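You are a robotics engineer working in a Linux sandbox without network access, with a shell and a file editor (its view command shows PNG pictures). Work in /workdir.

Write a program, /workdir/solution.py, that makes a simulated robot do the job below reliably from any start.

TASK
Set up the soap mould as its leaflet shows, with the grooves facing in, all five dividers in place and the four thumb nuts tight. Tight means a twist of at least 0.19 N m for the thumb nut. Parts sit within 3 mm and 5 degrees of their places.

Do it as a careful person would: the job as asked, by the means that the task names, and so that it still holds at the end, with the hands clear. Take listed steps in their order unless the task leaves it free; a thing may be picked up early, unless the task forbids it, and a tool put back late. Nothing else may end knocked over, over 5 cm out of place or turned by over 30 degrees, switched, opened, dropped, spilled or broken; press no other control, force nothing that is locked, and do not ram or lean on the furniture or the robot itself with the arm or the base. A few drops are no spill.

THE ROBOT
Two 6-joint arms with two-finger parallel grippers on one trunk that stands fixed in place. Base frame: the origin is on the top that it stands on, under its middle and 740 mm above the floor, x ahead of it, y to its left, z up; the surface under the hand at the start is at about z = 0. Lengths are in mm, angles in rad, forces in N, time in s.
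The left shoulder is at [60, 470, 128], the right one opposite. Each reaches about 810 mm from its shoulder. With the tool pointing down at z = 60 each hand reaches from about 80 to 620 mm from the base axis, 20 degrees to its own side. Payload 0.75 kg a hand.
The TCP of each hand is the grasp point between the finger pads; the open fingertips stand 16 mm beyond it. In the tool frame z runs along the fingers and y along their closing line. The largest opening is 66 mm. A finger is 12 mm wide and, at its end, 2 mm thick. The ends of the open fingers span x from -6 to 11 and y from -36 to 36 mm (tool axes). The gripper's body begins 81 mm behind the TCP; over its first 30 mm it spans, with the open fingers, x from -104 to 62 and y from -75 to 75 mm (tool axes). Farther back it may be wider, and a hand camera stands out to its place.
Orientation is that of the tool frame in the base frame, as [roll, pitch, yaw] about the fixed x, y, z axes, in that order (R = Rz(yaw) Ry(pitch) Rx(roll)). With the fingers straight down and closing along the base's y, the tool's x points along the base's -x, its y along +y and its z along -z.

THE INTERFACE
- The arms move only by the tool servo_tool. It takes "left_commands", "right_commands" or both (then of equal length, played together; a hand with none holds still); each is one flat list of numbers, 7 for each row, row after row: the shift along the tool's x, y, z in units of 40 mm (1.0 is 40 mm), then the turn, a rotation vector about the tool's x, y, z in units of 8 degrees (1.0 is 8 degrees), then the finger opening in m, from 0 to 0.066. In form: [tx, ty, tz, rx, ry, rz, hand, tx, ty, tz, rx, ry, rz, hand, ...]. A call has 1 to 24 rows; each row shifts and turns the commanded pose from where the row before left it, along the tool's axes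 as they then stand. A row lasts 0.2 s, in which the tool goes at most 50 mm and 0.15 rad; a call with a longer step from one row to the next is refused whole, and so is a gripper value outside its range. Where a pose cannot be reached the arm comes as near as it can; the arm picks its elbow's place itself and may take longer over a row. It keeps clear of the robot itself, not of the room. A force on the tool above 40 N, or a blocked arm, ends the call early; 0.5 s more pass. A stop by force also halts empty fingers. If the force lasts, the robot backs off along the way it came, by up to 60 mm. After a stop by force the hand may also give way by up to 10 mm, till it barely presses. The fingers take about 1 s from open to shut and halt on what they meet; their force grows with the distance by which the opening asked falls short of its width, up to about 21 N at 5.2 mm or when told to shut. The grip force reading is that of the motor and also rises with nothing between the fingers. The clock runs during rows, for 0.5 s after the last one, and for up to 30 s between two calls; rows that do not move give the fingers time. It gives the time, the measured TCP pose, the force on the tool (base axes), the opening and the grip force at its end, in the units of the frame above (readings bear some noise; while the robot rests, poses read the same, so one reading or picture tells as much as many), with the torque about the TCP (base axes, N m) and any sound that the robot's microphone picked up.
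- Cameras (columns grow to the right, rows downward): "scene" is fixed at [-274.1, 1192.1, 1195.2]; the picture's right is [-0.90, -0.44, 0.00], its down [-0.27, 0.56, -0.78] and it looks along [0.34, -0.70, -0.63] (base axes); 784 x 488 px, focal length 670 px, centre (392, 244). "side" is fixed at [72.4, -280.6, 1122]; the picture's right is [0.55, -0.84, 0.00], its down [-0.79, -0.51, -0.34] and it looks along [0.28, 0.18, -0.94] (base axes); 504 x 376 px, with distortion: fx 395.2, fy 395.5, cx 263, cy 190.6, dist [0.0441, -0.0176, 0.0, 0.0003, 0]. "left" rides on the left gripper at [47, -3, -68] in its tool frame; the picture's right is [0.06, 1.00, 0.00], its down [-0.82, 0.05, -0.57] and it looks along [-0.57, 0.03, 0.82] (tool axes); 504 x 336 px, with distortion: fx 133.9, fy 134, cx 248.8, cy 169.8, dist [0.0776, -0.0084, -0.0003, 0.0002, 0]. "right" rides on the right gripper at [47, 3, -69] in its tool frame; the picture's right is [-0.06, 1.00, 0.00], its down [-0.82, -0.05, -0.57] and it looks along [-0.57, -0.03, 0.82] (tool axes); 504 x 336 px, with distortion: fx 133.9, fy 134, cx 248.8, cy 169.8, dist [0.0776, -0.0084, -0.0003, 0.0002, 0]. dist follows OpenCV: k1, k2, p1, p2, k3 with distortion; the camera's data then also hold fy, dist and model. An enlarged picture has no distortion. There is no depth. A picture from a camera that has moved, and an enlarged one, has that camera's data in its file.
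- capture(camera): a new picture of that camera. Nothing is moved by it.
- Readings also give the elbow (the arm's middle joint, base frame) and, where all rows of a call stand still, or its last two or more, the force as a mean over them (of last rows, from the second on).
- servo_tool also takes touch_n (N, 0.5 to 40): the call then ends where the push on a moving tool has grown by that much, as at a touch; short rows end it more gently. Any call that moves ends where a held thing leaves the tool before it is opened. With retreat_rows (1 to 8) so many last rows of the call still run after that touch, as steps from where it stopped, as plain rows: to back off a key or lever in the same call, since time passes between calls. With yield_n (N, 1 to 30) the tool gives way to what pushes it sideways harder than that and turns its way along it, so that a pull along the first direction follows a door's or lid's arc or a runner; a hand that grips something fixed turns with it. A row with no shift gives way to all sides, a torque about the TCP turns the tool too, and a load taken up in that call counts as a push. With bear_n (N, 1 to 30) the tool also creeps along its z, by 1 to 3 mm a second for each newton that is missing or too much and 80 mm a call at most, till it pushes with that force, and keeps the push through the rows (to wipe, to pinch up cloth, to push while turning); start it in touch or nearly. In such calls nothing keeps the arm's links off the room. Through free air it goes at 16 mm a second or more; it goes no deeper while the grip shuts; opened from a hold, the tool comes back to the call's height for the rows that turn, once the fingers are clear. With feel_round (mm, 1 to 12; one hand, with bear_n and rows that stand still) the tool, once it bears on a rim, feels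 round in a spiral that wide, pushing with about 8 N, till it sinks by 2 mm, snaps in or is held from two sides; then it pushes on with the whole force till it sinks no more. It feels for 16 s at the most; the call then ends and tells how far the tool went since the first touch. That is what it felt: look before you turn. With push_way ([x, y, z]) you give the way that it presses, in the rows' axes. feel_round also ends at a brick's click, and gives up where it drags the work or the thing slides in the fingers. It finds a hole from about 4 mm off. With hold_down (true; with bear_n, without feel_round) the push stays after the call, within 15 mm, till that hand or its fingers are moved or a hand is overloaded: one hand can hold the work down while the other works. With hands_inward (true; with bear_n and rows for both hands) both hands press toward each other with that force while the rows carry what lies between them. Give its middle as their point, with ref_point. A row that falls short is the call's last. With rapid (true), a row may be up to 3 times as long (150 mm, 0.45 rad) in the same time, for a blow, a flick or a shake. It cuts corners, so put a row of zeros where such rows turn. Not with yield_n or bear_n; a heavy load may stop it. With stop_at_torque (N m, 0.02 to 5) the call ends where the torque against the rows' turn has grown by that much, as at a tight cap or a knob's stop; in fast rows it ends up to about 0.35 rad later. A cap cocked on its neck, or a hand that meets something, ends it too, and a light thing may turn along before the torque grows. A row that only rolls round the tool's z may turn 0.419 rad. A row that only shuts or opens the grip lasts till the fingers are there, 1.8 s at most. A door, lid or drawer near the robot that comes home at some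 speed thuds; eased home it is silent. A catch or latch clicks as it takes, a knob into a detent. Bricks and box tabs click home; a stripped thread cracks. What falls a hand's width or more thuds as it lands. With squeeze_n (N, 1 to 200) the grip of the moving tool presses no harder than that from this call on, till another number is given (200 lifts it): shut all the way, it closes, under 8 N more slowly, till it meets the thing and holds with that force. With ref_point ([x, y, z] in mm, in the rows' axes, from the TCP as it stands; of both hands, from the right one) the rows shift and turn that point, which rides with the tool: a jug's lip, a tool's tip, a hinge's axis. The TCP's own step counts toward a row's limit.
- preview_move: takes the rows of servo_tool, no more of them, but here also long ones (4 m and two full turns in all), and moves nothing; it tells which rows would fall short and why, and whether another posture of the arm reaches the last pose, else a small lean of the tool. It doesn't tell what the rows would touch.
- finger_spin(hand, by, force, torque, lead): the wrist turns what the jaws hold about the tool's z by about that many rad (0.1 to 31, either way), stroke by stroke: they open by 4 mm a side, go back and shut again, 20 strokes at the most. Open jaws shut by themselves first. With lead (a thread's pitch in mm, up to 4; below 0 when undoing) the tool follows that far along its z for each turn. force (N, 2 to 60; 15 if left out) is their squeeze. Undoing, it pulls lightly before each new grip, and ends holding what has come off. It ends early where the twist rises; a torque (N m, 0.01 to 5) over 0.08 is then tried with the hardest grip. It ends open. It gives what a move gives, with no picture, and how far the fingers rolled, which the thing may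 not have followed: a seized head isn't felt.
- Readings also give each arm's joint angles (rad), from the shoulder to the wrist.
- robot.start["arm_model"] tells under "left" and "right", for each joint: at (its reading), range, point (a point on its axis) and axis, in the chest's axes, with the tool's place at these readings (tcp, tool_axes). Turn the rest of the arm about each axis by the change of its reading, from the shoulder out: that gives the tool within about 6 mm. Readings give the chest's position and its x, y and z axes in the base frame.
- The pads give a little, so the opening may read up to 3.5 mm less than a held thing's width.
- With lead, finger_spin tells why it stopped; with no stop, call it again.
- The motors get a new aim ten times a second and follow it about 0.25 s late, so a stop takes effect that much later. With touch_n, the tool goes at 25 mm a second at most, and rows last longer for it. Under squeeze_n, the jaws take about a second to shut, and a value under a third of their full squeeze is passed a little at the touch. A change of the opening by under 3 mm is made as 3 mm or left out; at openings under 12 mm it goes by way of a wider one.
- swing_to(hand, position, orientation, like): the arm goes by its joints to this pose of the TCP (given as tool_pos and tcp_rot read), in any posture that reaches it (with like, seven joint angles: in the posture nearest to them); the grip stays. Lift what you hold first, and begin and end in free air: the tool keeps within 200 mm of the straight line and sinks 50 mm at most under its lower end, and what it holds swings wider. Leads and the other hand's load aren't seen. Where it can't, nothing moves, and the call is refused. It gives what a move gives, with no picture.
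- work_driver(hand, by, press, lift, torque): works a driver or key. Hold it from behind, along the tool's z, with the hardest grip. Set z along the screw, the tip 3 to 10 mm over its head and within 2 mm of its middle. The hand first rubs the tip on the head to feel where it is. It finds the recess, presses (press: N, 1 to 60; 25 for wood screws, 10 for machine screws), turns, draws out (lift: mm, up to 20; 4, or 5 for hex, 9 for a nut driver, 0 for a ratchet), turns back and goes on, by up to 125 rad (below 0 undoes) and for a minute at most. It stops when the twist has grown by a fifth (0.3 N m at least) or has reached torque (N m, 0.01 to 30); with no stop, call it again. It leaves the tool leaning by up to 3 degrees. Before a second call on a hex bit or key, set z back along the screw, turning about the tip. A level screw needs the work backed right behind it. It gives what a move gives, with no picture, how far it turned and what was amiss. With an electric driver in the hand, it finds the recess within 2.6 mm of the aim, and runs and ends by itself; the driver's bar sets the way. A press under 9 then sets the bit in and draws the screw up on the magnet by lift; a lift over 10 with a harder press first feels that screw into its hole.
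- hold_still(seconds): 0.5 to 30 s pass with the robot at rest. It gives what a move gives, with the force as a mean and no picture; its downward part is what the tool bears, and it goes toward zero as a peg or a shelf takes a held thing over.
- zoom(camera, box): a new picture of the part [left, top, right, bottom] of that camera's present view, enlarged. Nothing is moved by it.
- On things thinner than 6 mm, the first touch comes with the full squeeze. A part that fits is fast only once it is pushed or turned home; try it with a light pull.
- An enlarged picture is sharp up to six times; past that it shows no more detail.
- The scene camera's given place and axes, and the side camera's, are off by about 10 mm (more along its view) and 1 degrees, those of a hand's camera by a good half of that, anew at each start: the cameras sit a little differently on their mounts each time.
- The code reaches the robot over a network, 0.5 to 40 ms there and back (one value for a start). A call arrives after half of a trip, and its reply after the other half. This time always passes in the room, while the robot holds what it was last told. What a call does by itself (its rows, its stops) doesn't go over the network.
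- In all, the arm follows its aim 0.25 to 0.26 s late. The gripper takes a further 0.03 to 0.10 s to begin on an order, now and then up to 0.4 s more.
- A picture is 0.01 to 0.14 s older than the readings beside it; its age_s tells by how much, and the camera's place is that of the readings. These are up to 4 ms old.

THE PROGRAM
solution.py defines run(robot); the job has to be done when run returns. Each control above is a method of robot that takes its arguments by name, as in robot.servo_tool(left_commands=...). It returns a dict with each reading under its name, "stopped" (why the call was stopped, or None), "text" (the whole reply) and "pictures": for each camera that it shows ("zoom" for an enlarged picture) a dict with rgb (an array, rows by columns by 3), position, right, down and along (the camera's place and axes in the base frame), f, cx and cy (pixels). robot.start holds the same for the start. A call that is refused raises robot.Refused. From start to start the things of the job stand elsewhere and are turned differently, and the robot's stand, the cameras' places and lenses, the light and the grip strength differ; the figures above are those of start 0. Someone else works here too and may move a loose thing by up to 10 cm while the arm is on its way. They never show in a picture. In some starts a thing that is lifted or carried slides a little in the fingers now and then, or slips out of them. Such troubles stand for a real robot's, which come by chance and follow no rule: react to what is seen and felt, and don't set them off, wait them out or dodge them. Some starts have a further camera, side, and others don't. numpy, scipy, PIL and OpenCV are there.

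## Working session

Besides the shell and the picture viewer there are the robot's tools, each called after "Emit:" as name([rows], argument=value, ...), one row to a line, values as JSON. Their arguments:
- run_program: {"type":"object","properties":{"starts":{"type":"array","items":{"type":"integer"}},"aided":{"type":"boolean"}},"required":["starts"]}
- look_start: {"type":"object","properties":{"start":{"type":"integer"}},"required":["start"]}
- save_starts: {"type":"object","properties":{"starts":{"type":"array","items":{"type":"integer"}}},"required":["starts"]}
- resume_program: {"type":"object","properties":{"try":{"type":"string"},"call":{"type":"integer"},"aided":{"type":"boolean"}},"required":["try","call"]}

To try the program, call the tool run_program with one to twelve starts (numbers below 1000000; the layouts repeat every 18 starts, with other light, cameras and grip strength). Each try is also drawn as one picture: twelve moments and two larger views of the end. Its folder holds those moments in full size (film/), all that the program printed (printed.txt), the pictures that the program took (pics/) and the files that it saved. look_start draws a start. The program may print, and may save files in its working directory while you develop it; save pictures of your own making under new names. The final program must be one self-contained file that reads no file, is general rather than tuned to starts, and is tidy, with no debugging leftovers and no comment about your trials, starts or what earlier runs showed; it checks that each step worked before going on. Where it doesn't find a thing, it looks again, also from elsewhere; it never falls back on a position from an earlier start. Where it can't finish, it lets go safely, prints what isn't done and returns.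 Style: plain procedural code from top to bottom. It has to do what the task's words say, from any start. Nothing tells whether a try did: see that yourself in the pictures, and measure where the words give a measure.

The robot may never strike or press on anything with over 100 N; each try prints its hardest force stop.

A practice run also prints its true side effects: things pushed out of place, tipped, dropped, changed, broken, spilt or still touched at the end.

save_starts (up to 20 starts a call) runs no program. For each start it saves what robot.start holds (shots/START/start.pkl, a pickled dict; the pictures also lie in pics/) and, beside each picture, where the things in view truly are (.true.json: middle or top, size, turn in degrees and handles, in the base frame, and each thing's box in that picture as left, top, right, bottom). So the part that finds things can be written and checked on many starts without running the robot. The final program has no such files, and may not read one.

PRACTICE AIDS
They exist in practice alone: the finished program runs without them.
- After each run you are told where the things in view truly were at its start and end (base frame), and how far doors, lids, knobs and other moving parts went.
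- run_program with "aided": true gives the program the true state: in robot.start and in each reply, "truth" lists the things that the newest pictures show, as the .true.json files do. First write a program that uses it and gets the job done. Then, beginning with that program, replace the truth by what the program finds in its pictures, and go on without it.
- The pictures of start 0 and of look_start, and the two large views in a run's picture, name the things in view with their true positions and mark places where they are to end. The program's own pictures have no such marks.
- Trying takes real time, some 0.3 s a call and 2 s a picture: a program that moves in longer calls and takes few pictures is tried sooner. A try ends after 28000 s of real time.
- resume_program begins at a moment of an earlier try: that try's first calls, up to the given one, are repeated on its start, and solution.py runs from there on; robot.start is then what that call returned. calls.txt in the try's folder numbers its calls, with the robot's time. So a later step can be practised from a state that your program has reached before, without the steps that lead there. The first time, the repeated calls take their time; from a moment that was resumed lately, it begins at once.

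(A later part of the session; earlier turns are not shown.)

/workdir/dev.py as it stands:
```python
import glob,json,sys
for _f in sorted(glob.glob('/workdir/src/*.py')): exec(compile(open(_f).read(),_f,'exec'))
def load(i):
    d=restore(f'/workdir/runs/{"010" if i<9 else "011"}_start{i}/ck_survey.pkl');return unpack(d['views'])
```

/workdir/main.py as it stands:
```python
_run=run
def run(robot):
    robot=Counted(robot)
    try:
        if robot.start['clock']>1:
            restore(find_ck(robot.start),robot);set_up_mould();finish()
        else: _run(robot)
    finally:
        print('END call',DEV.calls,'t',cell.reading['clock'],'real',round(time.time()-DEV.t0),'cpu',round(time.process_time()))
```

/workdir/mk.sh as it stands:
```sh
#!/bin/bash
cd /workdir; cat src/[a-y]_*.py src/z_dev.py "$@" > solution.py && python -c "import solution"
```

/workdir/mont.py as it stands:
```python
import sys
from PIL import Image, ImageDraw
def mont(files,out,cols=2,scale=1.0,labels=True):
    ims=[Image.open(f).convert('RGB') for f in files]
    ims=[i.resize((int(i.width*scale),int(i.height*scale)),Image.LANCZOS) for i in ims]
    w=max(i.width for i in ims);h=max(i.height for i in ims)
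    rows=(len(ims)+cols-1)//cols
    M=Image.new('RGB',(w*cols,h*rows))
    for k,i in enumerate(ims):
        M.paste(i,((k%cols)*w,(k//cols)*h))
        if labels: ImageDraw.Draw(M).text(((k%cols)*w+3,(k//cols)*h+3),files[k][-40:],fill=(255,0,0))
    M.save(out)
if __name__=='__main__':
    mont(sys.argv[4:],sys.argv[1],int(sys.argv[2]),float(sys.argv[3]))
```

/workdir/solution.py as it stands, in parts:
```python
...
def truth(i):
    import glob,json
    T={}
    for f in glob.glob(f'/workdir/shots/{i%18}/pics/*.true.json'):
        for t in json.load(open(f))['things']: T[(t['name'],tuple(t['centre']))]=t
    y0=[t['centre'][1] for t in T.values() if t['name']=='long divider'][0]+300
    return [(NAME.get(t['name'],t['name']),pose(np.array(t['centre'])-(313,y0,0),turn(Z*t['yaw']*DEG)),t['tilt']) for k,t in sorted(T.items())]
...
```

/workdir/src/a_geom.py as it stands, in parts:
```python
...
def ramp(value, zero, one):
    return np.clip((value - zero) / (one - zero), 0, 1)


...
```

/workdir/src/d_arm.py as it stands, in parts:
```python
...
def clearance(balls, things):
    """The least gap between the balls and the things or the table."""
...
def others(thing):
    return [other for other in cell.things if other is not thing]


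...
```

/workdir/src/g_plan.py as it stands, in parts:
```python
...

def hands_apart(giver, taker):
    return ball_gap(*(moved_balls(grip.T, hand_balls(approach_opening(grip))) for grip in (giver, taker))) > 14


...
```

```bash
cd /workdir && ./mk.sh main.py && cat v/p1.py && cat v/n2.py && cat v/f1.py && python - <<'E'
from solution import *
for i in range(18):
    print(i,[(tuple(T[:3,3].round().astype(int).tolist()),round(t)) for k,T,t in truth(i) if k=='nut'])
E
```

```text
exec(open('/workdir/dev.py').read())
import resource
for i in map(int,sys.argv[1:]):
    load(i);add_truth(i);print('==',i)
    for kind in JOB:
        while open_numbers(kind):
            t0=time.process_time()
            cost,legs,part=min([(*plan_legs(p),p) for p in loose_parts([kind])],key=lambda e:e[0])
            print(' ',kind,part.frame.T[:3,3],round(cost,1),*map(desc,legs),f'{time.process_time()-t0:.1f}s')
            if not legs: break
            part.place=legs[-1][2];part.frame.T=world(part.place.frame)
print(resource.getrusage(resource.RUSAGE_SELF).ru_maxrss/1e3,'MB')
exec(open('/workdir/dev.py').read())
def mk(R=12.3,z1=7,z0=-3,Rt=11.6,rb=7,rh=3.1,rc=4.3):
    shape=new_shape("black")
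    add_shaft(shape,0,0,R,z0,z1)
    shape.edges[:,2]=np.where(shape.edges[:,:1,2]>0,unit(shape.edges[:,2]+shape.edges[:,3]),shape.edges[:,2])
    n=len(shape.edges);add_ring(shape,(0,0,8),Rt,1);shape.edges[n:,3]=unit(shape.edges[n:,2]+shape.edges[n:,3])
    add_shaft(shape,0,0,rb,-8,z0,rings=(-1,))
    add_ring(shape,(0,0,8),rh,1,-1);add_ring(shape,(0,0,-8),rc,-1,-1)
    SHAPES['nut']=[shape];BOXES['nut']=np.array(shape.boxes,float)
G=[]
for f in sorted(glob.glob('runs/016_start*/ck_*.pkl')):
    d=restore(f);g={}
    for T,t,v in d['out']:
        v=unpack([v])[0]
        g.setdefault(tuple(T[:3,3]),(T,t,[]))[2].append(v)
    G+=[x for k,x in g.items() if k[1]>230 and k!=(267.,358.,8.)]
mk()
P=[]
for T,t,V in G:
    best=None
    for az in range(0,360,30) if t else [0]:
        n=new_thing('nut',pose(T[:3,3],turn(az*DEG*Z)@turn(t*DEG*Y)));expect_part(n,2,10)
        fit(V[:3],[n],[n.frame],[n],12,4)
        if best is None or n.match>best.match: best=n
    P.append(best.frame.T);print(T[:3,3],t,best.frame.T[:3,3],round(tilt(best.frame.T)/DEG),round(best.match,2))
def score(**k):
    mk(**k);s=0;N=[]
    for (T,t,V),p in zip(G,P):
        for v in V[:3]:
            n=new_thing('nut',p);expect_part(n,.7,1);fit([v],[n],[n.frame],[n],1,2);s+=n.match;N.append((v,n))
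    return s/len(N),N
p=dict(R=12.3,z1=7,z0=-3,Rt=11.6,rb=7,rh=3.1,rc=4.3)
for it in range(2):
    for k in p:
        c=[(score(**{**p,k:p[k]+d})[0],p[k]+d) for d in np.array((-4,-2,-1,0,1,2,4))*(.25/(1+it))];p[k]=max(c)[1]
    print(p,max(c)[0])
s,N=score(**p);ims=[]
for v,n in N:
    im=draw(v,[n],[n],k=1.6);c=(project(v,n.frame.T[:3,3])*1.6).astype(int);ims.append(im[max(c[1]-130,0):c[1]+130,max(c[0]-130,0):c[0]+130])
cv2.imwrite('v/o.jpg',stack(ims,6))
exec(open('/workdir/dev.py').read())
cv2.setNumThreads(1)
noside='n' in sys.argv;verbose='v' in sys.argv
_print=print
def report(i):
    out=[]
    for k,T,t in truth(i):
        c=[p for p in cell.things if p.kind==k]
        p=min(c,key=lambda p:norm(p.frame.T[:3,3]-T[:3,3])) if c else None
        if p is None or norm(p.frame.T[:3,3]-T[:3,3])>15: out.append(f'MISSED {k} {T[:3,3]} t{t}');continue
        F=p.frame.T;dy=(np.degrees(np.arctan2(F[1,0],F[0,0])-np.arctan2(T[1,0],T[0,0]))+180)%360-180
        if 'wall' not in k or t>45: dy=(dy+90)%180-90
        if k=='nut': dy=0
        d=norm(F[:3,3]-T[:3,3]);dt=tilt(F)/DEG-t
        if d>3.5 or abs(dy)>3 or abs(dt)>(12 if k=='nut' else 4): out.append(f'BAD {k} {T[:3,3]} t{t}: d{d:.1f} yaw{dy:.0f} tilt{dt:.0f} m{p.match:.2f}')
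    return out
for i in [int(a) for a in sys.argv[1:] if a.isdigit()]:
    V=load(i)
    if noside: V=V[:3]+V[6:]
    t0=time.process_time()
    if not verbose: print=lambda *a:None
    find_parts(V,TABLE);print=_print
    print('==',i,f'{time.process_time()-t0:.0f}s',' '.join(f"{k[:1]+k.split()[-1][:1]}:{min([p.match for p in cell.things if p.kind==k]+[9]):.2f}" for k in JOB),*report(i),flush=True)
0 [((-80, 183, 18), 0), ((-5, 176, 18), 0), ((205, 159, 18), 0), ((206, 400, 18), 0)]
1 [((66, 401, 18), 0), ((205, 193, 18), 0), ((207, 328, 18), 0), ((262, 373, 11), 46)]
2 [((209, 318, 18), 0), ((231, 156, 18), 0), ((263, 395, 10), 18), ((265, 267, 13), 90)]
3 [((217, 385, 18), 0), ((232, 207, 18), 0), ((237, 323, 18), 0), ((249, 450, 10), 20)]
4 [((126, 450, 10), 20), ((212, 164, 18), 0), ((231, 377, 18), 0), ((270, 284, 8), 0)]
5 [((67, 198, 18), 0), ((229, 168, 18), 0), ((242, 348, 18), 0), ((264, 401, 11), 40)]
6 [((219, 392, 18), 0), ((233, 181, 18), 0), ((233, 287, 18), 0), ((239, 449, 12), 49)]
7 [((-11, 193, 18), 0), ((200, 347, 18), 0), ((217, 205, 18), 0), ((244, 256, 18), 0)]
8 [((217, 265, 18), 0), ((225, 119, 18), 0), ((250, 321, 18), 0), ((251, 464, 8), 0)]
9 [((113, 450, 10), 19), ((219, 178, 18), 0), ((223, 370, 18), 0), ((244, 431, 18), 0)]
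10 [((146, 457, 13), 90), ((230, 194, 18), 0), ((232, 384, 18), 0), ((251, 263, 18), 0)]
11 [((217, 205, 18), 0), ((217, 325, 18), 0), ((238, 415, 18), 0), ((263, 277, 10), 18)]
12 [((210, 436, 18), 0), ((217, 205, 18), 0), ((217, 325, 18), 0), ((267, 286, 8), 0)]
13 [((128, 456, 11), 40), ((171, 449, 12), 53), ((217, 205, 18), 0), ((267, 358, 8), 0)]
14 [((206, 178, 18), 0), ((206, 384, 18), 0), ((217, 265, 18), 0), ((268, 404, 13), 90)]
15 [((64, 167, 18), 0), ((217, 205, 18), 0), ((217, 385, 18), 0), ((275, 264, 8), 0)]
16 [((157, 291, 18), 0), ((211, 164, 18), 0), ((262, 249, 10), 19), ((263, 332, 10), 17)]
17 [((76, 189, 18), 0), ((209, 151, 18), 0), ((217, 385, 18), 0), ((238, 430, 18), 0)]
```

```bash
cd /workdir && time python v/p1.py 0 1 2 3 4 5 6 7 8 9 10 11 12 13 14 15 16 17 > v/plans.txt; grep -c . v/plans.txt; grep -n inf v/plans.txt | head; head -30 v/plans.txt
```

```text
307
5:  short wall [ -77. -471.    8.] inf 0.8s
== 0
  long wall [147.   0.  30.] 0.2 r[x14 l0]>goal(75,0,47 y90 t0) 0.2s
  long wall [205.   0.  30.] 0.4 r[x-14 l16]>goal(-75,0,47 y-90 t0) 0.1s
  short wall [ -87. -169.   35.] 0.0 r[x0 l0]>goal(0,-114,52 y0 t0) 0.9s
  short wall [ -77. -471.    8.] inf 0.8s
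  long divider [ 147. -300.   26.] 0.2 r[x-14 l0]>goal(-23,0,43 y90 t0) 0.1s
  long divider [ 205. -300.   26.] 0.2 r[x-14 l0]>goal(23,0,43 y90 t0) 0.1s
  short divider [  -3. -394.   26.] 0.0 r[x0 l0]>goal(0,-54,43 y0 t0) 0.2s
  short divider [  -3. -342.   26.] 0.0 r[x0 l0]>goal(0,0,43 y0 t0) 0.1s
  short divider [  -3. -290.   26.] 0.0 r[x0 l0]>goal(0,54,43 y0 t0) 0.1s
  lid [-53. 330.  32.] 1.5 l[x0 l24]>goal(0,0,82 y90 t0) 0.0s
  bar [128. 261.  16.] 0.5 l[x0 l24]>goal(-75,0,83 y-90 t0) 0.2s
  bar [ 66. 412.  16.] 1.3 l[x0 l40]>goal(75,0,83 y-90 t0) 0.1s
  nut [-80. 183.  18.] 0.0 l[x-1 l0]>goal(-75,114,97 y0 t0) 2.7s
  nut [ -5. 176.  18.] 1.5 l[x-1 l0]>goal(75,114,97 y90 t2) 1.9s
  nut [206. 400.  18.] 3.3 l[x0 l12]>rest(0,70,85 y90 t0) r[x-1 l0]>goal(75,-114,97 y0 t0) 1.3s
  nut [205. 159.  18.] 3.4 l[x0 l24]>rest(-35,35,85 y45 t0) r[x-1 l0]>goal(-75,-114,97 y0 t0) 0.6s
== 1
  long wall [147.   0.  30.] 0.6 r[x14 l24]>goal(-75,0,47 y-90 t0) 0.2s
  long wall [205.   0.  30.] 1.4 r[x-14 l40]>goal(75,0,47 y90 t0) 0.1s
  short wall [ -10. -228.   35.] 0.0 r[x0 l0]>goal(0,-114,52 y0 t0) 0.3s
  short wall [ -10. -178.   35.] 3.1 r[x0 l0]>rest(0,0,51 y-90 t0) l[x0 l8]>goal(0,114,52 y180 t0) 0.1s
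  long divider [ 147. -300.   26.] 0.2 r[x-14 l0]>goal(-23,0,43 y90 t0) 0.1s
  long divider [ 205. -300.   26.] 0.2 r[x-14 l0]>goal(23,0,43 y90 t0) 0.1s
  short divider [  -3. -394.   26.] 0.0 r[x0 l0]>goal(0,-54,43 y0 t0) 0.2s
  short divider [  -3. -342.   26.] 0.0 r[x0 l0]>goal(0,0,43 y180 t0) 0.1s
  short divider [  -3. -290.   26.] 0.5 r[x0 l24]>goal(0,54,43 y180 t0) 0.1s
  lid [-95. 266.  32.] 0.1 l[x0 l0]>goal(0,0,82 y-90 t0) 0.0s
  bar [112. 295.  16.] 0.0 l[x0 l0]>goal(-75,0,83 y-90 t0) 0.2s
  bar [162. 295.  16.] 0.2 l[x0 l16]>goal(75,0,83 y90 t0) 0.1s
real	2m50.398s
user	2m48.998s
sys	0m1.447s
```

```bash
cd /workdir && cat dev.py && grep -A3 "PLAN short wall" runs/021_start18/log.txt | cut -c1-200 | head -30; diff old/src_023/g_plan.py src/g_plan.py; grep -n "short wall" v/plans.txt | sed -n '1,60p' | cut -c1-200
```

```text
import glob,json,sys
for _f in sorted(glob.glob('/workdir/src/*.py')): exec(compile(open(_f).read(),_f,'exec'))
def load(i):
    d=restore(f'/workdir/runs/{"010" if i<9 else "011"}_start{i}/ck_survey.pkl');return unpack(d['views'])
PLAN short wall [ -87.12 -169.43   34.45] 0.0 r[x0 l0]>goal(-0,-114,52 y0 t0)
      travel [0.8 1.9 3. ] 0.77
[36 c211] inspect short wall:0.48/618 mat:0.42/553 base:0.42/515 right d[-0.6 -0.3  0.3  0.1 -0.5  0.2] part d[ 0.2 -0.6  0.   1.  -0.5 -0.2]
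      grooves 4.39
--
PLAN short wall [ -77.46 -471.61    7.92] 9.7 r[x38 l90]>air(-40,104,150 y45 t45) l[x-38 l8]>goal(-0,114,52 y-180 t0)
      travel [ 1.9 -0.6  2.3] 0.86
[43 c263] inspect short wall:0.40/542 mat:0.42/496 right d[-1.4 -0.  -0.3  0.1 -0.1 -0.1] part d[-0.1 -0.1  0.1  0.3  0.3 -0.1]
      grooves 1.44
44c44
<     rests = [(np.eye(4), 3)] + [(pose(R=turn(90 * DEG * Y)), 5)] * (part.kind == "nut")
---
>     rests = [(np.eye(4), 3)] + [(pose(R=turn(lean * DEG * Y)), 5) for lean in (90, 180) if part.kind == "nut"]
52c52
<     return sorted(spots, key=lambda spot: norm(spot.frame.T[:2, 3]))[:240]
---
>     return sorted(spots, key=lambda spot: norm(spot.frame.T[:2, 3]))[:120 * len(rests) + 120]
112c112,113
<     if clearance(balls + (0, 0, 1, 0), others(part)) < 0:
---
>     balls[:, 3] = np.minimum(1.4 * balls[:, 3], balls[:, 3] + 5)
>     if clearance(balls + (0, 0, 1.5, 0), others(part)) < 0:
114c115,116
<     return 2 * ramp(clearance(balls + (0, 0, 6, 0), others(part)), 6, 0) ** 2
---
>     least = min(clearance(balls + (0, 0, height, 0), others(part)) for height in (6, 24))
>     return 2 * ramp(least, 6, 0) ** 2 if least > 0 else np.inf
4:  short wall [ -87. -169.   35.] 0.0 r[x0 l0]>goal(0,-114,52 y0 t0) 0.9s
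5:  short wall [ -77. -471.    8.] inf 0.8s
21:  short wall [ -10. -228.   35.] 0.0 r[x0 l0]>goal(0,-114,52 y0 t0) 0.3s
22:  short wall [ -10. -178.   35.] 3.1 r[x0 l0]>rest(0,0,51 y-90 t0) l[x0 l8]>goal(0,114,52 y180 t0) 0.1s
38:  short wall [ -72. -232.   35.] 0.0 r[x0 l0]>goal(0,-114,52 y0 t0) 0.3s
39:  short wall [ -10. -178.   35.] 3.1 r[x0 l0]>rest(0,0,51 y90 t0) l[x0 l8]>goal(0,114,52 y180 t0) 0.2s
55:  short wall [   6. -178.   35.] 0.0 r[x0 l0]>goal(0,-114,52 y0 t0) 1.5s
56:  short wall [  32. -474.   13.] 8.9 r[x9 l90]>air(-40,3,150 y-90 t45) l[x-38 l0]>goal(0,114,52 y180 t0) 1.3s
72:  short wall [ -93. -213.   35.] 0.0 r[x0 l0]>goal(0,-114,52 y0 t0) 0.5s
73:  short wall [ -73. -166.   35.] 0.2 r[x9 l8]>goal(0,114,52 y180 t0) 0.2s
89:  short wall [ -10. -228.   35.] 0.0 r[x0 l0]>goal(0,-114,52 y0 t0) 0.3s
90:  short wall [ -10. -178.   35.] 0.1 r[x0 l8]>goal(0,114,52 y180 t0) 0.2s
106:  short wall [ -10. -228.   35.] 0.0 r[x0 l0]>goal(0,-114,52 y0 t0) 0.3s
107:  short wall [ -10. -178.   35.] 3.1 r[x0 l0]>rest(0,0,51 y-90 t0) l[x0 l8]>goal(0,114,52 y180 t0) 0.2s
123:  short wall [ -10. -228.   35.] 0.0 r[x0 l0]>goal(0,-114,52 y0 t0) 0.3s
124:  short wall [ -10. -178.   35.] 1.0 r[x9 l32]>goal(0,114,52 y180 t0) 0.2s
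140:  short wall [ -10. -178.   35.] 0.0 r[x0 l0]>goal(0,-114,52 y0 t0) 0.3s
141:  short wall [  29. -250.   35.] 3.1 r[x0 l0]>rest(0,0,51 y-90 t0) l[x0 l8]>goal(0,114,52 y180 t0) 0.2s
157:  short wall [-102. -282.   35.] 0.0 r[x0 l0]>goal(0,-114,52 y0 t0) 0.3s
158:  short wall [ -10. -178.   35.] 0.2 r[x9 l8]>goal(0,114,52 y180 t0) 0.1s
174:  short wall [ -10. -228.   35.] 0.0 r[x0 l0]>goal(0,-114,52 y0 t0) 0.3s
175:  short wall [ -10. -178.   35.] 3.1 r[x0 l0]>rest(0,0,51 y-90 t0) l[x0 l8]>goal(0,114,52 y180 t0) 0.2s
191:  short wall [ -10. -178.   35.] 0.0 r[x0 l0]>goal(0,-114,52 y0 t0) 0.3s
192:  short wall [  38. -233.   35.] 3.1 r[x-9 l8]>rest(0,0,51 y90 t0) l[x0 l0]>goal(0,114,52 y180 t0) 0.2s
208:  short wall [ -38. -179.   35.] 0.0 r[x0 l0]>goal(0,-114,52 y0 t0) 0.3s
209:  short wall [ -10. -228.   35.] 3.0 r[x0 l0]>rest(0,0,51 y90 t0) l[x0 l0]>goal(0,114,52 y180 t0) 0.2s
225:  short wall [ -10. -178.   35.] 0.0 r[x0 l0]>goal(0,-114,52 y0 t0) 0.3s
226:  short wall [  25. -244.   35.] 3.0 r[x0 l0]>rest(0,0,51 y-90 t0) l[x0 l0]>goal(0,114,52 y180 t0) 0.2s
242:  short wall [ -10. -228.   35.] 0.0 r[x0 l0]>goal(0,-114,52 y0 t0) 0.3s
243:  short wall [ -10. -178.   35.] 3.0 r[x0 l0]>rest(0,0,51 y-90 t0) l[x0 l0]>goal(0,114,52 y180 t0) 0.2s
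259:  short wall [   2. -163.   35.] 0.0 r[x0 l0]>goal(0,-114,52 y0 t0) 0.3s
260:  short wall [  26. -436.   35.] 3.1 r[x0 l0]>rest(0,0,51 y-90 t0) l[x0 l8]>goal(0,114,52 y180 t0) 0.2s
276:  short wall [ -75. -241.   35.] 0.0 r[x0 l0]>goal(0,-114,52 y0 t0) 0.3s
277:  short wall [ -10. -178.   35.] 0.1 r[x0 l8]>goal(0,114,52 y180 t0) 0.2s
293:  short wall [ -10. -178.   35.] 0.0 r[x0 l0]>goal(0,-114,52 y0 t0) 0.8s
294:  short wall [ 100. -476.    8.] 8.3 r[x-38 l90]>air(-40,104,150 y-135 t45) l[x9 l16]>goal(0,114,52 y180 t0) 0.7s
```

```bash
cd /workdir && python - <<'E'
import re
s=open('src/g_plan.py').read()
old=s[s.index("    balls[:, 3] = np.minimum(1.4 * balls[:, 3], balls[:, 3] + 5)"):s.index("def hands_apart")]
new='''    if min(clearance(balls + (0, 0, height, 0), others(part)) for height in (1, 24)) < 0:
        return np.inf
    balls[:, 3] = np.minimum(1.4 * balls[:, 3], balls[:, 3] + 5)
    least = min(clearance(balls + (0, 0, height, 0), others(part)) for height in (6, 24))
    return 2 * ramp(least, 6, 0) ** 2 + 8 * ramp(least, 1, -3)


'''
s=s.replace(old,new)
open('src/g_plan.py','w').write(s)
E
python v/p1.py 0 | head -6; grep -n "nut" v/plans.txt | grep -v "18.\] " | cut -c1-220; grep -B12 -A8 STOPPED runs/023_start32/log.txt | grep -v "torque grew" | grep -B14 -A6 "STOPPED" | cut -c1-200 | head -60
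```

```text
== 0
  long wall [147.   0.  30.] 0.2 r[x14 l0]>goal(75,0,47 y90 t0) 0.2s
  long wall [205.   0.  30.] 0.4 r[x-14 l16]>goal(-75,0,47 y-90 t0) 0.1s
  short wall [ -87. -169.   35.] 0.0 r[x0 l0]>goal(0,-114,52 y0 t0) 1.3s
  short wall [ -77. -471.    8.] 10.7 r[x38 l90]>air(-40,104,150 y180 t45) l[x-38 l8]>goal(0,114,52 y180 t0) 1.1s
  long divider [ 147. -300.   26.] 0.2 r[x-14 l0]>goal(-23,0,43 y90 t0) 0.1s
34:  nut [262. 373.  11.] 3.2 l[x0 l12]>rest(-35,-35,85 y-45 t0) r[x-1 l0]>goal(-75,-114,97 y0 t0) 1.0s
49:  nut [263. 395.  10.] 0.2 l[x1 l0]>goal(-75,114,97 y0 t0) 2.2s
50:  nut [265. 267.  13.] 3.2 l[x0 l12]>rest(-35,-35,85 y-135 t0) r[x1 l0]>goal(75,-114,97 y0 t0) 1.5s
68:  nut [249. 450.  10.] 3.2 l[x0 l12]>rest(-35,-35,85 y0 t0) r[x-1 l0]>goal(-75,-114,97 y0 t0) 0.7s
83:  nut [126. 450.  10.] 1.5 l[x1 l0]>goal(75,114,97 y-90 t2) 2.2s
84:  nut [270. 284.   8.] 3.4 l[x0 l12]>rest(0,70,85 y-45 t0) r[x-1 l0]>goal(75,-114,97 y0 t0) 1.3s
101:  nut [264. 401.  11.] 3.3 l[x0 l12]>rest(0,70,85 y45 t0) r[x-1 l0]>goal(75,-114,97 y0 t0) 1.4s
117:  nut [239. 449.  12.] 0.0 l[x-1 l0]>goal(-75,114,97 y0 t0) 2.0s
152:  nut [251. 464.   8.] 3.2 l[x0 l12]>rest(-35,-35,85 y45 t0) r[x-1 l0]>goal(75,-114,97 y0 t0) 1.7s
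169:  nut [113. 450.  10.] 3.3 l[x0 l12]>rest(-35,70,85 y0 t0) r[x-1 l0]>goal(75,-114,97 y0 t0) 1.7s
184:  nut [146. 457.  13.] 0.0 l[x-0 l0]>goal(75,114,97 y0 t0) 2.8s
204:  nut [263. 277.  10.] 3.2 l[x1 l0]>rest(-35,-35,85 y0 t0) r[x1 l0]>goal(75,-114,97 y60 t0) 0.8s
221:  nut [267. 286.   8.] 3.2 l[x0 l12]>rest(-35,-35,85 y0 t0) r[x-1 l0]>goal(-75,-114,97 y0 t0) 0.9s
235:  nut [267. 358.   8.] 0.0 l[x1 l0]>goal(75,114,97 y0 t0) 3.3s
237:  nut [128. 456.  11.] 3.2 l[x0 l12]>rest(-35,-35,85 y180 t0) r[x-1 l0]>goal(75,-114,97 y0 t0) 2.1s
238:  nut [171. 449.  12.] 3.2 l[x0 l12]>rest(-35,-35,85 y0 t0) r[x-1 l0]>goal(-75,-114,97 y0 t0) 0.8s
255:  nut [268. 404.  13.] 3.2 l[x0 l12]>rest(-35,-35,85 y-90 t0) r[x-1 l0]>goal(-75,-114,97 y0 t0) 0.9s
272:  nut [275. 264.   8.] 3.2 l[x0 l12]>rest(-35,-35,85 y45 t0) r[x-1 l0]>goal(-75,-114,97 y0 t0) 0.8s
287:  nut [263. 332.  10.] 2.8 l[x-0 l0]>goal(75,114,97 y-120 t3) 2.0s
289:  nut [262. 249.  10.] 3.4 l[x0 l24]>rest(-35,35,85 y45 t0) r[x-1 l0]>goal(-75,-114,97 y0 t0) 0.7s
      travel [0.5 0.7 6.1] 1.27
--
      turns [np.float64(0.32), np.float64(0.32), np.float64(0.29), np.float64(0.29)]
  find nut 0 0 [-48. 175.  23.] 0.31 0.32 128
  COMPARE nut 0.32 truth [-47. 177.  18.] y165 t180 est-truth [-0.5 -1.5  4.8] y-0.8 t7.3
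  missing []
CHECKPOINT nut call 1435 t 1750.8 real 5324 cpu 211
PLAN nut [-47.52 175.47  22.82] 3.2 l[x0 l12]>rest(-35,-35,85 y-90 t0) r[x-1 l0]>goal(-83,-111,97 y-1 t0)
      travel [-0.6 -0.2 -2.8] 1.2
[235 c1441] inspect nut:0.40/93 mat:0.33/492 base:0.36/536 lid:0.19/193 bar:0.08/21 long wall:0.18/271 left d[ 0.9 -0.2 -0.7  0.1 -0.1 -0.1] part d[-0.4  0.5 -5.1  1.8 -0.2  0. ]
      turns [np.float64(0.43), np.float64(0.42), np.float64(0.36), np.float64(0.36)]
      move [ 0.7 -1.6 -0.2] 0.46
[236 c1444] inspect nut:0.35/109 mat:0.37/212 base:0.50/224 lid:0.19/53 bar:0.15/69 bar:0.10/17 left d[ 0.7  0.  -0.8  0.2 -0.2 -0.1] part d[-0.  -0.1 -1.9  0.   0.1  0. ]
      move [ 0.1 -3.1 14. ] 1.46
   STOPPED stopped in row 3 (left hand): the force on the tool passed its limit at 53 N (the readings are from after the stop); the commanded pose is now the measured one [-2.8, 5.5, 3.8] [-48.99 173.
      move [ 0.4 -2.1 28.2] 1.57
   at grip [ -8.8  -2.5 -26.7   1.2  -1.   -0.2] truth [-47. 177.  18.] y165 t180 est-truth [-1.2 -1.5 -1.8] y1.4 t5.6
      move [ 1.5 -3.2  9.1] 1.7
   LOST nut
      travel [ 0.  -2.5  0.4] 0.51
      travel [ 0.4 -0.4 -4. ] 0.41
```

```bash
cd /workdir && awk '/PLAN nut/{f=1} f' runs/023_start32/log.txt | grep -vE "^      (move|travel|lower)|inspect|torque grew|   nut " | cut -c1-190 | sed 's/np.float64//g' | sed -n '1,140p'
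```

```text
PLAN nut [217.44 264.8   17.56] 0.0 l[x-1 l0]>goal(75,113,97 y-0 t0)
      turns [(0.38), (0.38), (0.29), (0.39)]
   at grip [ 0.1  0.7 -1.2 -0.  -0.2  0.1] truth [217. 265.  18.] y-90 t0 est-truth [ 1.2 -0.2  0. ] y0.4 t0.7
   closed 24.8 25.5
CHECKPOINT nut call 879 t 996.6 real 3102 cpu 133
CARRY nut 0.0 l[x-1 l1]>goal(-75,113,97 y150 t0)
   line up 0.94 -0.12 truth [-76. 115. 113.] y60 t0 est-truth [ 1.4 -1.9  1.8] y150.5 t0.4
   ledge 14 14 1.2 [2.8 0.7]
   ledge 14 14 2 [ 2.1 -6.3]
   TWIST 0.224 [0.09 0.15 0.12 0.09] [0.24 0.2  0.22 0.21] [-69.66 118.16 110.31]
CHECKPOINT nut call 989 t 1161.4 real 3708 cpu 145
PLAN nut [206.13 383.32  18.7 ] 0.0 l[x-1 l0]>goal(76,116,97 y-1 t0)
      turns [(0.4), (0.4), (0.31), (0.41)]
   at grip [-0.2 -0.2  0.6  0.   0.3 -0.2] truth [206. 384.  18.] y-117 t0 est-truth [ 0.4 -0.9  1.6] y-0.0 t0.5
   closed 24.8 26.4
CHECKPOINT nut call 1004 t 1181.7 real 3744 cpu 148
CARRY nut 0.0 l[x-2 l1]>goal(76,116,97 y179 t0)
   line up 0.94 0.16 truth [ 77. 116. 116.] y63 t0 est-truth [-0.2 -0.7 -0.9] y179.2 t0.6
   ledge 14 14 1.2 [ 0.9 -7.1]
   TWIST 0.244 [0.11 0.12 0.13 0.09] [0.26 0.25 0.15 0.22] [ 72.25 125.   113.41]
CHECKPOINT nut call 1120 t 1356.6 real 4341 cpu 160
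PLAN nut [206.53 177.78  17.69] 3.2 l[x0 l12]>rest(0,-35,85 y45 t0) r[x-1 l0]>goal(76,-107,97 y1 t0)
      turns [(0.36), (0.36), (0.28), (0.35)]
   at grip [ 1.6 -0.5  0.3  0.3  0.1  0.1] truth [206. 178.  18.] y-144 t0 est-truth [ 1.  -0.6  3. ] y-0.0 t1.0
   closed 24.5 25.6
CHECKPOINT nut call 1134 t 1374.2 real 4372 cpu 162
CARRY nut 3.1 l[x-2 l11]>rest(0,-35,85 y45 t0) r[x-1 l0]>goal(76,-107,97 y1 t0)
CHECKPOINT nut call 1150 t 1388.8 real 4411 cpu 167
CARRY nut 3.2 l[x-3 l23]>rest(0,-35,85 y45 t0) r[x-1 l0]>goal(74,-108,97 y1 t0)
CHECKPOINT nut call 1166 t 1400.5 real 4443 cpu 172
CARRY nut 3.2 l[x-3 l28]>rest(0,-35,85 y45 t0) r[x-1 l0]>goal(74,-109,97 y1 t0)
CHECKPOINT nut call 1176 t 1407.4 real 4466 cpu 176
CARRY nut 3.1 l[x-2 l13]>rest(0,-35,85 y45 t0) r[x-1 l0]>goal(74,-109,97 y1 t0)
CHECKPOINT nut call 1186 t 1414.3 real 4486 cpu 179
CARRY nut 3.2 l[x-3 l27]>rest(0,-35,85 y45 t0) r[x-1 l0]>goal(74,-109,97 y1 t0)
   line up 0.97 0.43 truth [  1. -35.  95.] y-103 t12 est-truth [-0.2  0.3 -1.7] y45.1 t1.7
CHECKPOINT nut call 1209 t 1432.2 real 4541 cpu 186
PLAN nut [  0.19 -41.07  85.15] 0.0 r[x-1 l0]>goal(74,-109,97 y1 t0)
      turns [(0.29), (0.29), (0.23), (0.29)]
   at grip [-0.1  0.7 -0.   0.  -0.1  0. ] truth [  0. -41.  85.] y-101 t0 est-truth [ 0.7  0.1 -0.1] y44.7 t0.9
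   closed 24.5 26.2
CHECKPOINT nut call 1225 t 1457.9 real 4587 cpu 188
CARRY nut 0.0 r[x-1 l1]>goal(74,-109,97 y151 t0)
   line up 0.8 0.83 truth [  75. -108.  116.] y5 t0 est-truth [-0.3 -1.6 -0.1] y150.7 t0.3
   ledge 14 14 1.2 [ 0.9 -6.9]
   TWIST 0.0 [0.11 0.11 0.1  0.1 ] [] [  63.7  -112.79  124.57]
   TWIST 0.23 [0.11 0.15 0.09 0.1 ] [0.24 0.06 0.21 0.23 0.2 ] [  64.7  -111.91  112.01]
CHECKPOINT nut call 1352 t 1640.0 real 5169 cpu 198
PLAN nut [271.04 403.35  14.19] 4.0 l[x0 l48]>rest(-35,-35,85 y180 t0) r[x-1 l0]>goal(-83,-111,97 y-1 t0)
      turns [(0.27), (0.19), (0.18), (0.11)]
   at grip [-2.3  0.5  0.4 -0.  -0.4  0.1] truth [268. 404.  13.] y-86 t90 est-truth [ 4.4 -0.6  0.3] y-2.0 t84.9
   closed 24.8 26.0
CHECKPOINT nut call 1369 t 1667.2 real 5203 cpu 201
CARRY nut 3.5 l[x2 l48]>rest(-35,-35,85 y180 t0) r[x-1 l0]>goal(-83,-111,97 y-1 t0)
CHECKPOINT nut call 1381 t 1683.9 real 5235 cpu 204
CARRY nut inf
   LOST nut
[227 c1403] hand base:0.27/21 mat:0.62/107 left d[-0.4 -0.2  0.2  0.1 -0.  -0.1]
[228 c1407] hand mat:0.61/91 left d[-0.2 -0.6 -0.1  0.1 -0.  -0.1]
[229 c1411] hand base:0.43/33 bar:0.06/22 long wall:0.10/13 mat:0.40/84 left d[ 0.7  0.4 -0.1  0.1 -0.1 -0.1]
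[230 c1415] hand base:0.21/51 long wall:0.11/7 mat:0.41/96 left d[ 1.3  0.2 -0.7  0.1 -0.1  0. ]
[231 c1421] hand base:0.25/17 mat:0.70/105 right d[-0.6  0.5 -1.1 -0.1 -0.1  0.2]
[232 c1425] hand mat:0.70/92 right d[-1.  -0.1 -0.5 -0.  -0.1  0.1]
[233 c1429] hand base:0.34/32 mat:0.42/83 right d[ 0.1 -0.8 -0.8 -0.1 -0.1 -0.1]
[234 c1433] hand base:0.20/51 mat:0.40/96 right d[ 0.5 -0.  -0.2 -0.2 -0.2 -0.1]
  in mould nut 3 [(0.01), (0.01)] [ 1.3 -1.   0.6]
      turns [(0.32), (0.32), (0.29), (0.29)]
  find nut 0 0 [-48. 175.  23.] 0.31 0.32 128
  COMPARE nut 0.32 truth [-47. 177.  18.] y165 t180 est-truth [-0.5 -1.5  4.8] y-0.8 t7.3
  missing []
CHECKPOINT nut call 1435 t 1750.8 real 5324 cpu 211
PLAN nut [-47.52 175.47  22.82] 3.2 l[x0 l12]>rest(-35,-35,85 y-90 t0) r[x-1 l0]>goal(-83,-111,97 y-1 t0)
      turns [(0.43), (0.42), (0.36), (0.36)]
   STOPPED stopped in row 3 (left hand): the force on the tool passed its limit at 53 N (the readings are from after the stop); the commanded pose is now the measured one [-2.8, 5.5, 3.8] [-
   at grip [ -8.8  -2.5 -26.7   1.2  -1.   -0.2] truth [-47. 177.  18.] y165 t180 est-truth [-1.2 -1.5 -1.8] y1.4 t5.6
   LOST nut
[237 c1459] hand base:0.56/24 long wall:0.10/6 mat:0.40/82 left d[ 0.4 -1.  -0.1 -0.1 -0.  -0.1]
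[238 c1463] hand base:0.46/82 bar:0.10/24 bar:0.16/54 long wall:0.11/9 mat:0.46/55 left d[ 0.  -0.4  0.1 -0.  -0.   0. ]
[239 c1467] hand base:0.37/63 lid:0.09/15 bar:0.01/10 long wall:0.17/5 mat:0.30/186 left d[ 0.1 -0.3  0.8 -0.   0.2 -0.2]
[240 c1471] hand base:0.40/93 lid:0.11/53 long wall:0.19/5 mat:0.30/249 left d[ 0.1 -0.3  0.5 -0.   0.1 -0.1]
[241 c1476] hand base:0.41/36 long wall:0.20/6 mat:0.37/77 right d[-0.2  1.2  0.3  0.1 -0.1 -0. ]
[242 c1480] hand base:0.20/82 bar:0.10/12 bar:0.20/24 short wall:0.10/12 mat:0.45/55 right d[ 0.2 -0.3 -0.8  0.   0.   0. ]
[243 c1484] hand base:0.28/44 bar:0.08/13 mat:0.35/158 right d[-0.3 -0.6  0.2  0.1  0.1  0.1]
[244 c1488] hand base:0.37/96 lid:0.13/53 mat:0.36/219 right d[-0.6 -0.1  0.3  0.  -0.  -0. ]
  in mould nut 3 [(0.01), (0.01)] [ 1.9 -1.   2.3]
      turns [(0.4), (0.4), (0.37), (0.35)]
  find nut 0 0 [-47. 176.  14.] 0.41 0.41 160
  COMPARE nut 0.41 truth [-47. 177.  18.] y165 t180 est-truth [ 0.2 -1.2 -3.9] y-1.1 t5.0
  missing []
CHECKPOINT nut call 1490 t 1812.5 real 5418 cpu 219
PLAN nut [-46.77 175.82  14.12] 3.2 l[x0 l12]>rest(-35,-35,85 y180 t0) r[x-1 l0]>goal(-83,-111,97 y-0 t0)
      turns [(0.27), (0.26), (0.27), (0.25)]
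   CHANGED 6.566682961332774 3.1368016199356883 truth [-47. 177.  18.] y165 t180 est-truth [ 0.7 -1.4  2.7] y154.5 t177.4
CHECKPOINT nut call 1497 t 1823.1 real 5434 cpu 221
[247 c1509] hand mat:0.55/98 left d[ 0.  -0.4 -0.8  0.   0.1 -0.2]
[248 c1513] hand mat:0.53/82 left d[-0.1 -0.7 -0.5  0.1  0.  -0.1]
[249 c1517] hand mat:0.56/86 left d[ 0.2  0.3 -0.  -0.   0.1 -0. ]
[250 c1521] hand base:0.57/33 bar:0.05/10 long wall:0.13/11 mat:0.45/95 left d[-0.2  0.8 -0.4  0.1  0.  -0.1]
[251 c1526] hand mat:0.61/97 right d[-0.3  0.6 -0.9 -0.1 -0.   0. ]
[252 c1530] hand mat:0.54/82 right d[-0.9  0.3 -0.4 -0.  -0.1 -0. ]
[253 c1534] hand mat:0.52/84 right d[-0.6 -0.2  0.1  0.  -0.   0. ]
[254 c1538] hand base:0.35/30 mat:0.43/94 right d[-0.2 -0.4 -0.3 -0.2 -0.1 -0.1]
  missing []
CHECKPOINT nut call 1540 t 1865.7 real 5488 cpu 224
[255 c1550] hand base:0.25/53 long wall:0.03/17 short wall:0.13/8 mat:0.53/76 left d[ 0.3 -1.6 -0.   0.  -0.1 -0. ]
[256 c1554] hand base:0.28/44 lid:0.15/10 mat:0.45/95 left d[-0.1 -0.1 -0.2  0.1 -0.  -0. ]
[257 c1558] hand base:0.19/30 lid:0.16/35 long wall:0.15/5 short wall:0.17/16 mat:0.47/111 left d[ 0.5 -0.5  0.2  0.1  0.   0. ]
[258 c1562] hand base:0.42/59 lid:0.15/51 long wall:0.19/6 mat:0.44/99 left d[-0.1 -0.5  0.1  0.1 -0.1 -0. ]
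[259 c1567] hand base:0.34/49 long wall:0.04/24 short wall:0.02/4 mat:0.52/76 right d[-0.4  0.5 -1.1 -0.  -0.2 -0. ]
[260 c1571] hand base:0.13/47 lid:0.15/8 mat:0.44/97 right d[ 0.4 -0.1 -0.6 -0.1 -0.   0. ]
[261 c1575] hand base:0.09/30 lid:0.17/37 long wall:0.18/5 short wall:0.19/19 mat:0.44/111 right d[ 0.7 -0.2 -0.5 -0.1  0.  -0. ]
[262 c1579] hand base:0.35/62 long wall:0.14/6 mat:0.36/97 right d[-0.1 -0.1 -0.1  0.  -0.1 -0. ]
  missing []
CHECKPOINT nut call 1581 t 1905.0 real 5553 cpu 227
[263 c1591] hand base:0.29/68 lid:0.17/85 short wall:0.08/18 mat:0.49/89 left d[ 0.9 -0.2 -1.   0.2  0.  -0.1]
[264 c1595] hand base:0.45/38 bar:0.04/18 mat:0.54/82 left d[ 0.7  0.3  0.3  0.2 -0.1  0. ]
[265 c1599] hand base:0.47/76 long wall:0.10/7 mat:0.49/119 left d[ 0.3 -0.5  0.5 -0.1  0.  -0.1]
[266 c1603] hand base:0.38/94 bar:0.12/38 mat:0.44/137 left d[ 0.  -0.7  0.4 -0.1  0.1 -0. ]
[267 c1608] hand base:0.32/67 lid:0.12/83 short wall:0.04/20 short wall:0.19/27 mat:0.49/85 right d[ 0.5  0.3 -1.2 -0.1 -0.   0. ]
[268 c1612] hand base:0.29/57 lid:0.12/5 bar:0.19/18 short wall:0.17/36 mat:0.53/81 right d[ 0.2 -0.8 -0.8 -0.1  0.   0. ]
[269 c1616] hand base:0.32/84 mat:0.46/118 right d[-0.  -0.1 -0.2  0.1  0.  -0.1]
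[270 c1620] hand base:0.33/100 bar:0.14/28 long wall:0.17/5 mat:0.44/139 right d[-0.5  0.3  0.4  0.2  0.1  0. ]
  missing []
CHECKPOINT nut call 1622 t 1942.3 real 5611 cpu 230
[271 c1632] hand base:0.26/23 mat:0.63/107 left d[-0.1  0.3 -0.2  0.1 -0.  -0.1]
[272 c1636] hand mat:0.62/91 left d[-0.1 -0.6 -0.   0.1 -0.  -0. ]
[273 c1640] hand base:0.42/32 bar:0.05/21 long wall:0.14/13 mat:0.40/83 left d[ 0.4  0.4  0.2  0.  -0.1 -0.1]
[274 c1644] hand base:0.25/51 long wall:0.11/7 mat:0.42/95 left d[ 1.1  0.1 -0.6  0.2 -0.1 -0. ]
[275 c1649] hand base:0.29/16 mat:0.71/104 right d[-0.1  0.2 -0.8 -0.2  0.   0.1]
[276 c1653] hand mat:0.68/92 right d[-0.6 -0.2 -0.3  0.  -0.1  0. ]
[277 c1657] hand base:0.32/33 mat:0.41/83 right d[ 0.2 -0.9 -0.4 -0.  -0.1 -0.1]
[278 c1661] hand base:0.17/50 mat:0.40/95 right d[ 0.7 -0.2 -0.2 -0.1 -0.2 -0.1]
  missing []
CHECKPOINT nut call 1663 t 1979.0 real 5662 cpu 233
[279 c1673] hand base:0.51/25 long wall:0.12/6 mat:0.40/84 left d[ 0.2 -1.3 -0.1 -0.  -0.  -0. ]
[280 c1677] hand base:0.44/83 bar:0.05/17 bar:0.13/56 long wall:0.19/8 mat:0.46/54 left d[-0.1 -0.5  0.  -0.1  0.   0. ]
[281 c1681] hand base:0.36/63 lid:0.07/15 bar:0.20/18 bar:0.06/9 mat:0.30/186 left d[ 0.2 -0.3  0.5  0.   0.1 -0.1]
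[282 c1685] hand base:0.41/92 lid:0.12/55 long wall:0.20/5 mat:0.31/245 left d[ 0.  -0.3  0.4 -0.1  0.1 -0.1]
[283 c1690] hand base:0.55/25 long wall:0.16/5 mat:0.36/78 right d[-0.1  1.   0.1  0.1 -0.   0. ]
[284 c1694] hand base:0.25/80 bar:0.04/14 short wall:0.06/12 mat:0.49/56 right d[-0.  -0.2 -0.6  0.   0.   0.1]
```

```bash
cd /workdir && grep -nE "^\[(21[89]|22[0-6]|23[5-6]|24[5-6]) " runs/023_start32/log.txt | cut -c1-190; ls runs/023_start32/pics | wc -l; ls runs/023_start32/pics | sed -n '1,5p;$p'; ls runs/023_start32/pics | grep -E "^(135[3-9]|136[0-9]|137[0-9]|138[0-5]|143[6-9]|144[0-4]).*png"
```

```text
767:[218 c1361] inspect nut:0.26/186 mat:0.52/348 left d[ 0.4 -2.2 -0.2  0.2  0.   0. ] part d[-0.7  0.  -1.5  4.1  1.5 -0. ]
768:[219 c1361] inspectP nut:0.26/186 mat:0.52/348 left d[ 0.4 -2.2 -0.2  0.2  0.   0. ] part d[-0.7  0.  -1.5  4.8  1.9 -0. ]
771:[220 c1364] inspect nut:0.31/119 mat:0.64/172 left d[ 0.1 -0.6  0.1  0.1  0.  -0.1] part d[-0.1  0.1  0.   0.1  0.1 -0. ]
778:[221 c1373] inspect nut:0.26/140 mat:0.60/232 left d[ 0.2 -1.2  0.2  0.1  0.   0. ] part d[-0.2 -0.2 -0.3  0.  -0.3  0. ]
779:[222 c1373] inspectP nut:0.27/140 mat:0.60/232 left d[ 0.2 -1.2  0.3  0.1  0.   0. ] part d[-0.2 -0.2 -0.4 -0.6  0.2 -0. ]
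782:[223 c1380] inspect nut:0.18/199 mat:0.34/164 base:0.28/120 lid:0.15/547 bar:0.19/227 left d[-0.  -0.1  0.7 -0.2  0.1  0. ] part d[ 0.1  0.1  0.5 -0.  -1.2  0. ]
783:[224 c1380] inspectP nut:0.21/198 mat:0.37/162 base:0.28/120 lid:0.17/547 short wall:0.18/67 left d[ 0.7 -0.4 -0.2 -0.1 -0.   0. ] part d[  0.2   0.2   0.2  -1.9 -17.5   0.8]
785:[225 c1385] inspect nut:0.22/201 mat:0.38/162 base:0.29/120 lid:0.18/552 left d[ 0.4 -0.1  0.   0.1  0.  -0. ] part d[-0.1 -0.   0.4 -1.4 -5.3  0. ]
786:[226 c1385] inspectP nut:0.21/207 mat:0.38/162 base:0.29/120 lid:0.18/551 left d[ 0.3 -0.1 -0.   0.1  0.  -0. ] part d[  0.2  -0.1   1.    0.  -10.4   0.1]
819:[235 c1441] inspect nut:0.40/93 mat:0.33/492 base:0.36/536 lid:0.19/193 bar:0.08/21 long wall:0.18/271 left d[ 0.9 -0.2 -0.7  0.1 -0.1 -0.1] part d[-0.4  0.5 -5.1  1.8 -0.2  0. ]
822:[236 c1444] inspect nut:0.35/109 mat:0.37/212 base:0.50/224 lid:0.19/53 bar:0.15/69 bar:0.10/17 left d[ 0.7  0.  -0.8  0.2 -0.2 -0.1] part d[-0.  -0.1 -1.9  0.   0.1  0. ]
856:[245 c1496] inspect nut:0.27/99 mat:0.35/470 base:0.38/400 lid:0.10/148 bar:0.18/180 long wall:0.07/131 left d[-0.  -0.2 -1.3 -0.3 -1.  -0.1] part d[ 0.1 -0.2  2.5 -0.3  0.4 -0. ]
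857:[246 c1496] inspectP nut:0.27/101 mat:0.35/470 base:0.38/400 lid:0.10/148 bar:0.17/180 long wall:0.07/131 left d[-0.  -0.2 -1.3 -0.3 -1.  -0.1] part d[ 0.2 -0.5  2.8 -3.4  0.2 -0.1]
2152
000_left.json
000_left.png
000_right.json
000_right.png
000_scene.json
995_zoom.png
1354_zoom.png
1355_zoom.png
1364_zoom.png
1365_zoom.png
1372_zoom.png
1373_zoom.png
1384_zoom.png
1385_zoom.png
1437_zoom.png
1438_zoom.png
1439_zoom.png
1440_zoom.png
1442_zoom.png
1443_zoom.png
1444_zoom.png
```

```bash
cd /workdir && R=runs/023_start32 && python mont.py v/o.png 3 1.0 $R/o/218.jpg >/dev/null 2>&1; ls $R/pics/13[5-8]*png | tr '\n' ' '; python - <<'E'
import cv2,numpy as np,glob
R='/workdir/runs/023_start32/pics/'
fs=sorted(glob.glob(R+'13[5-8]?_zoom.png'))+sorted(glob.glob(R+'14[34]?_zoom.png'))
print(len(fs))
ims=[cv2.resize(cv2.imread(f),(420,280),interpolation=cv2.INTER_AREA) for f in fs]
for i,f in zip(ims,fs): cv2.putText(i,f[-13:-9],(5,20),0,.6,(0,0,255),2)
while len(ims)%4: ims.append(ims[0]*0)
cv2.imwrite('/workdir/v/o.png',np.vstack([np.hstack(ims[k:k+4]) for k in range(0,len(ims),4)]))
E
```

```text
runs/023_start32/pics/1354_zoom.png runs/023_start32/pics/1355_zoom.png runs/023_start32/pics/1364_zoom.png runs/023_start32/pics/1365_zoom.png runs/023_start32/pics/136_zoom.png runs/023_start32/pics/1372_zoom.png runs/023_start32/pics/1373_zoom.png runs/023_start32/pics/137_zoom.png runs/023_start32/pics/1384_zoom.png runs/023_start32/pics/1385_zoom.png runs/023_start32/pics/138_zoom.png 20
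```

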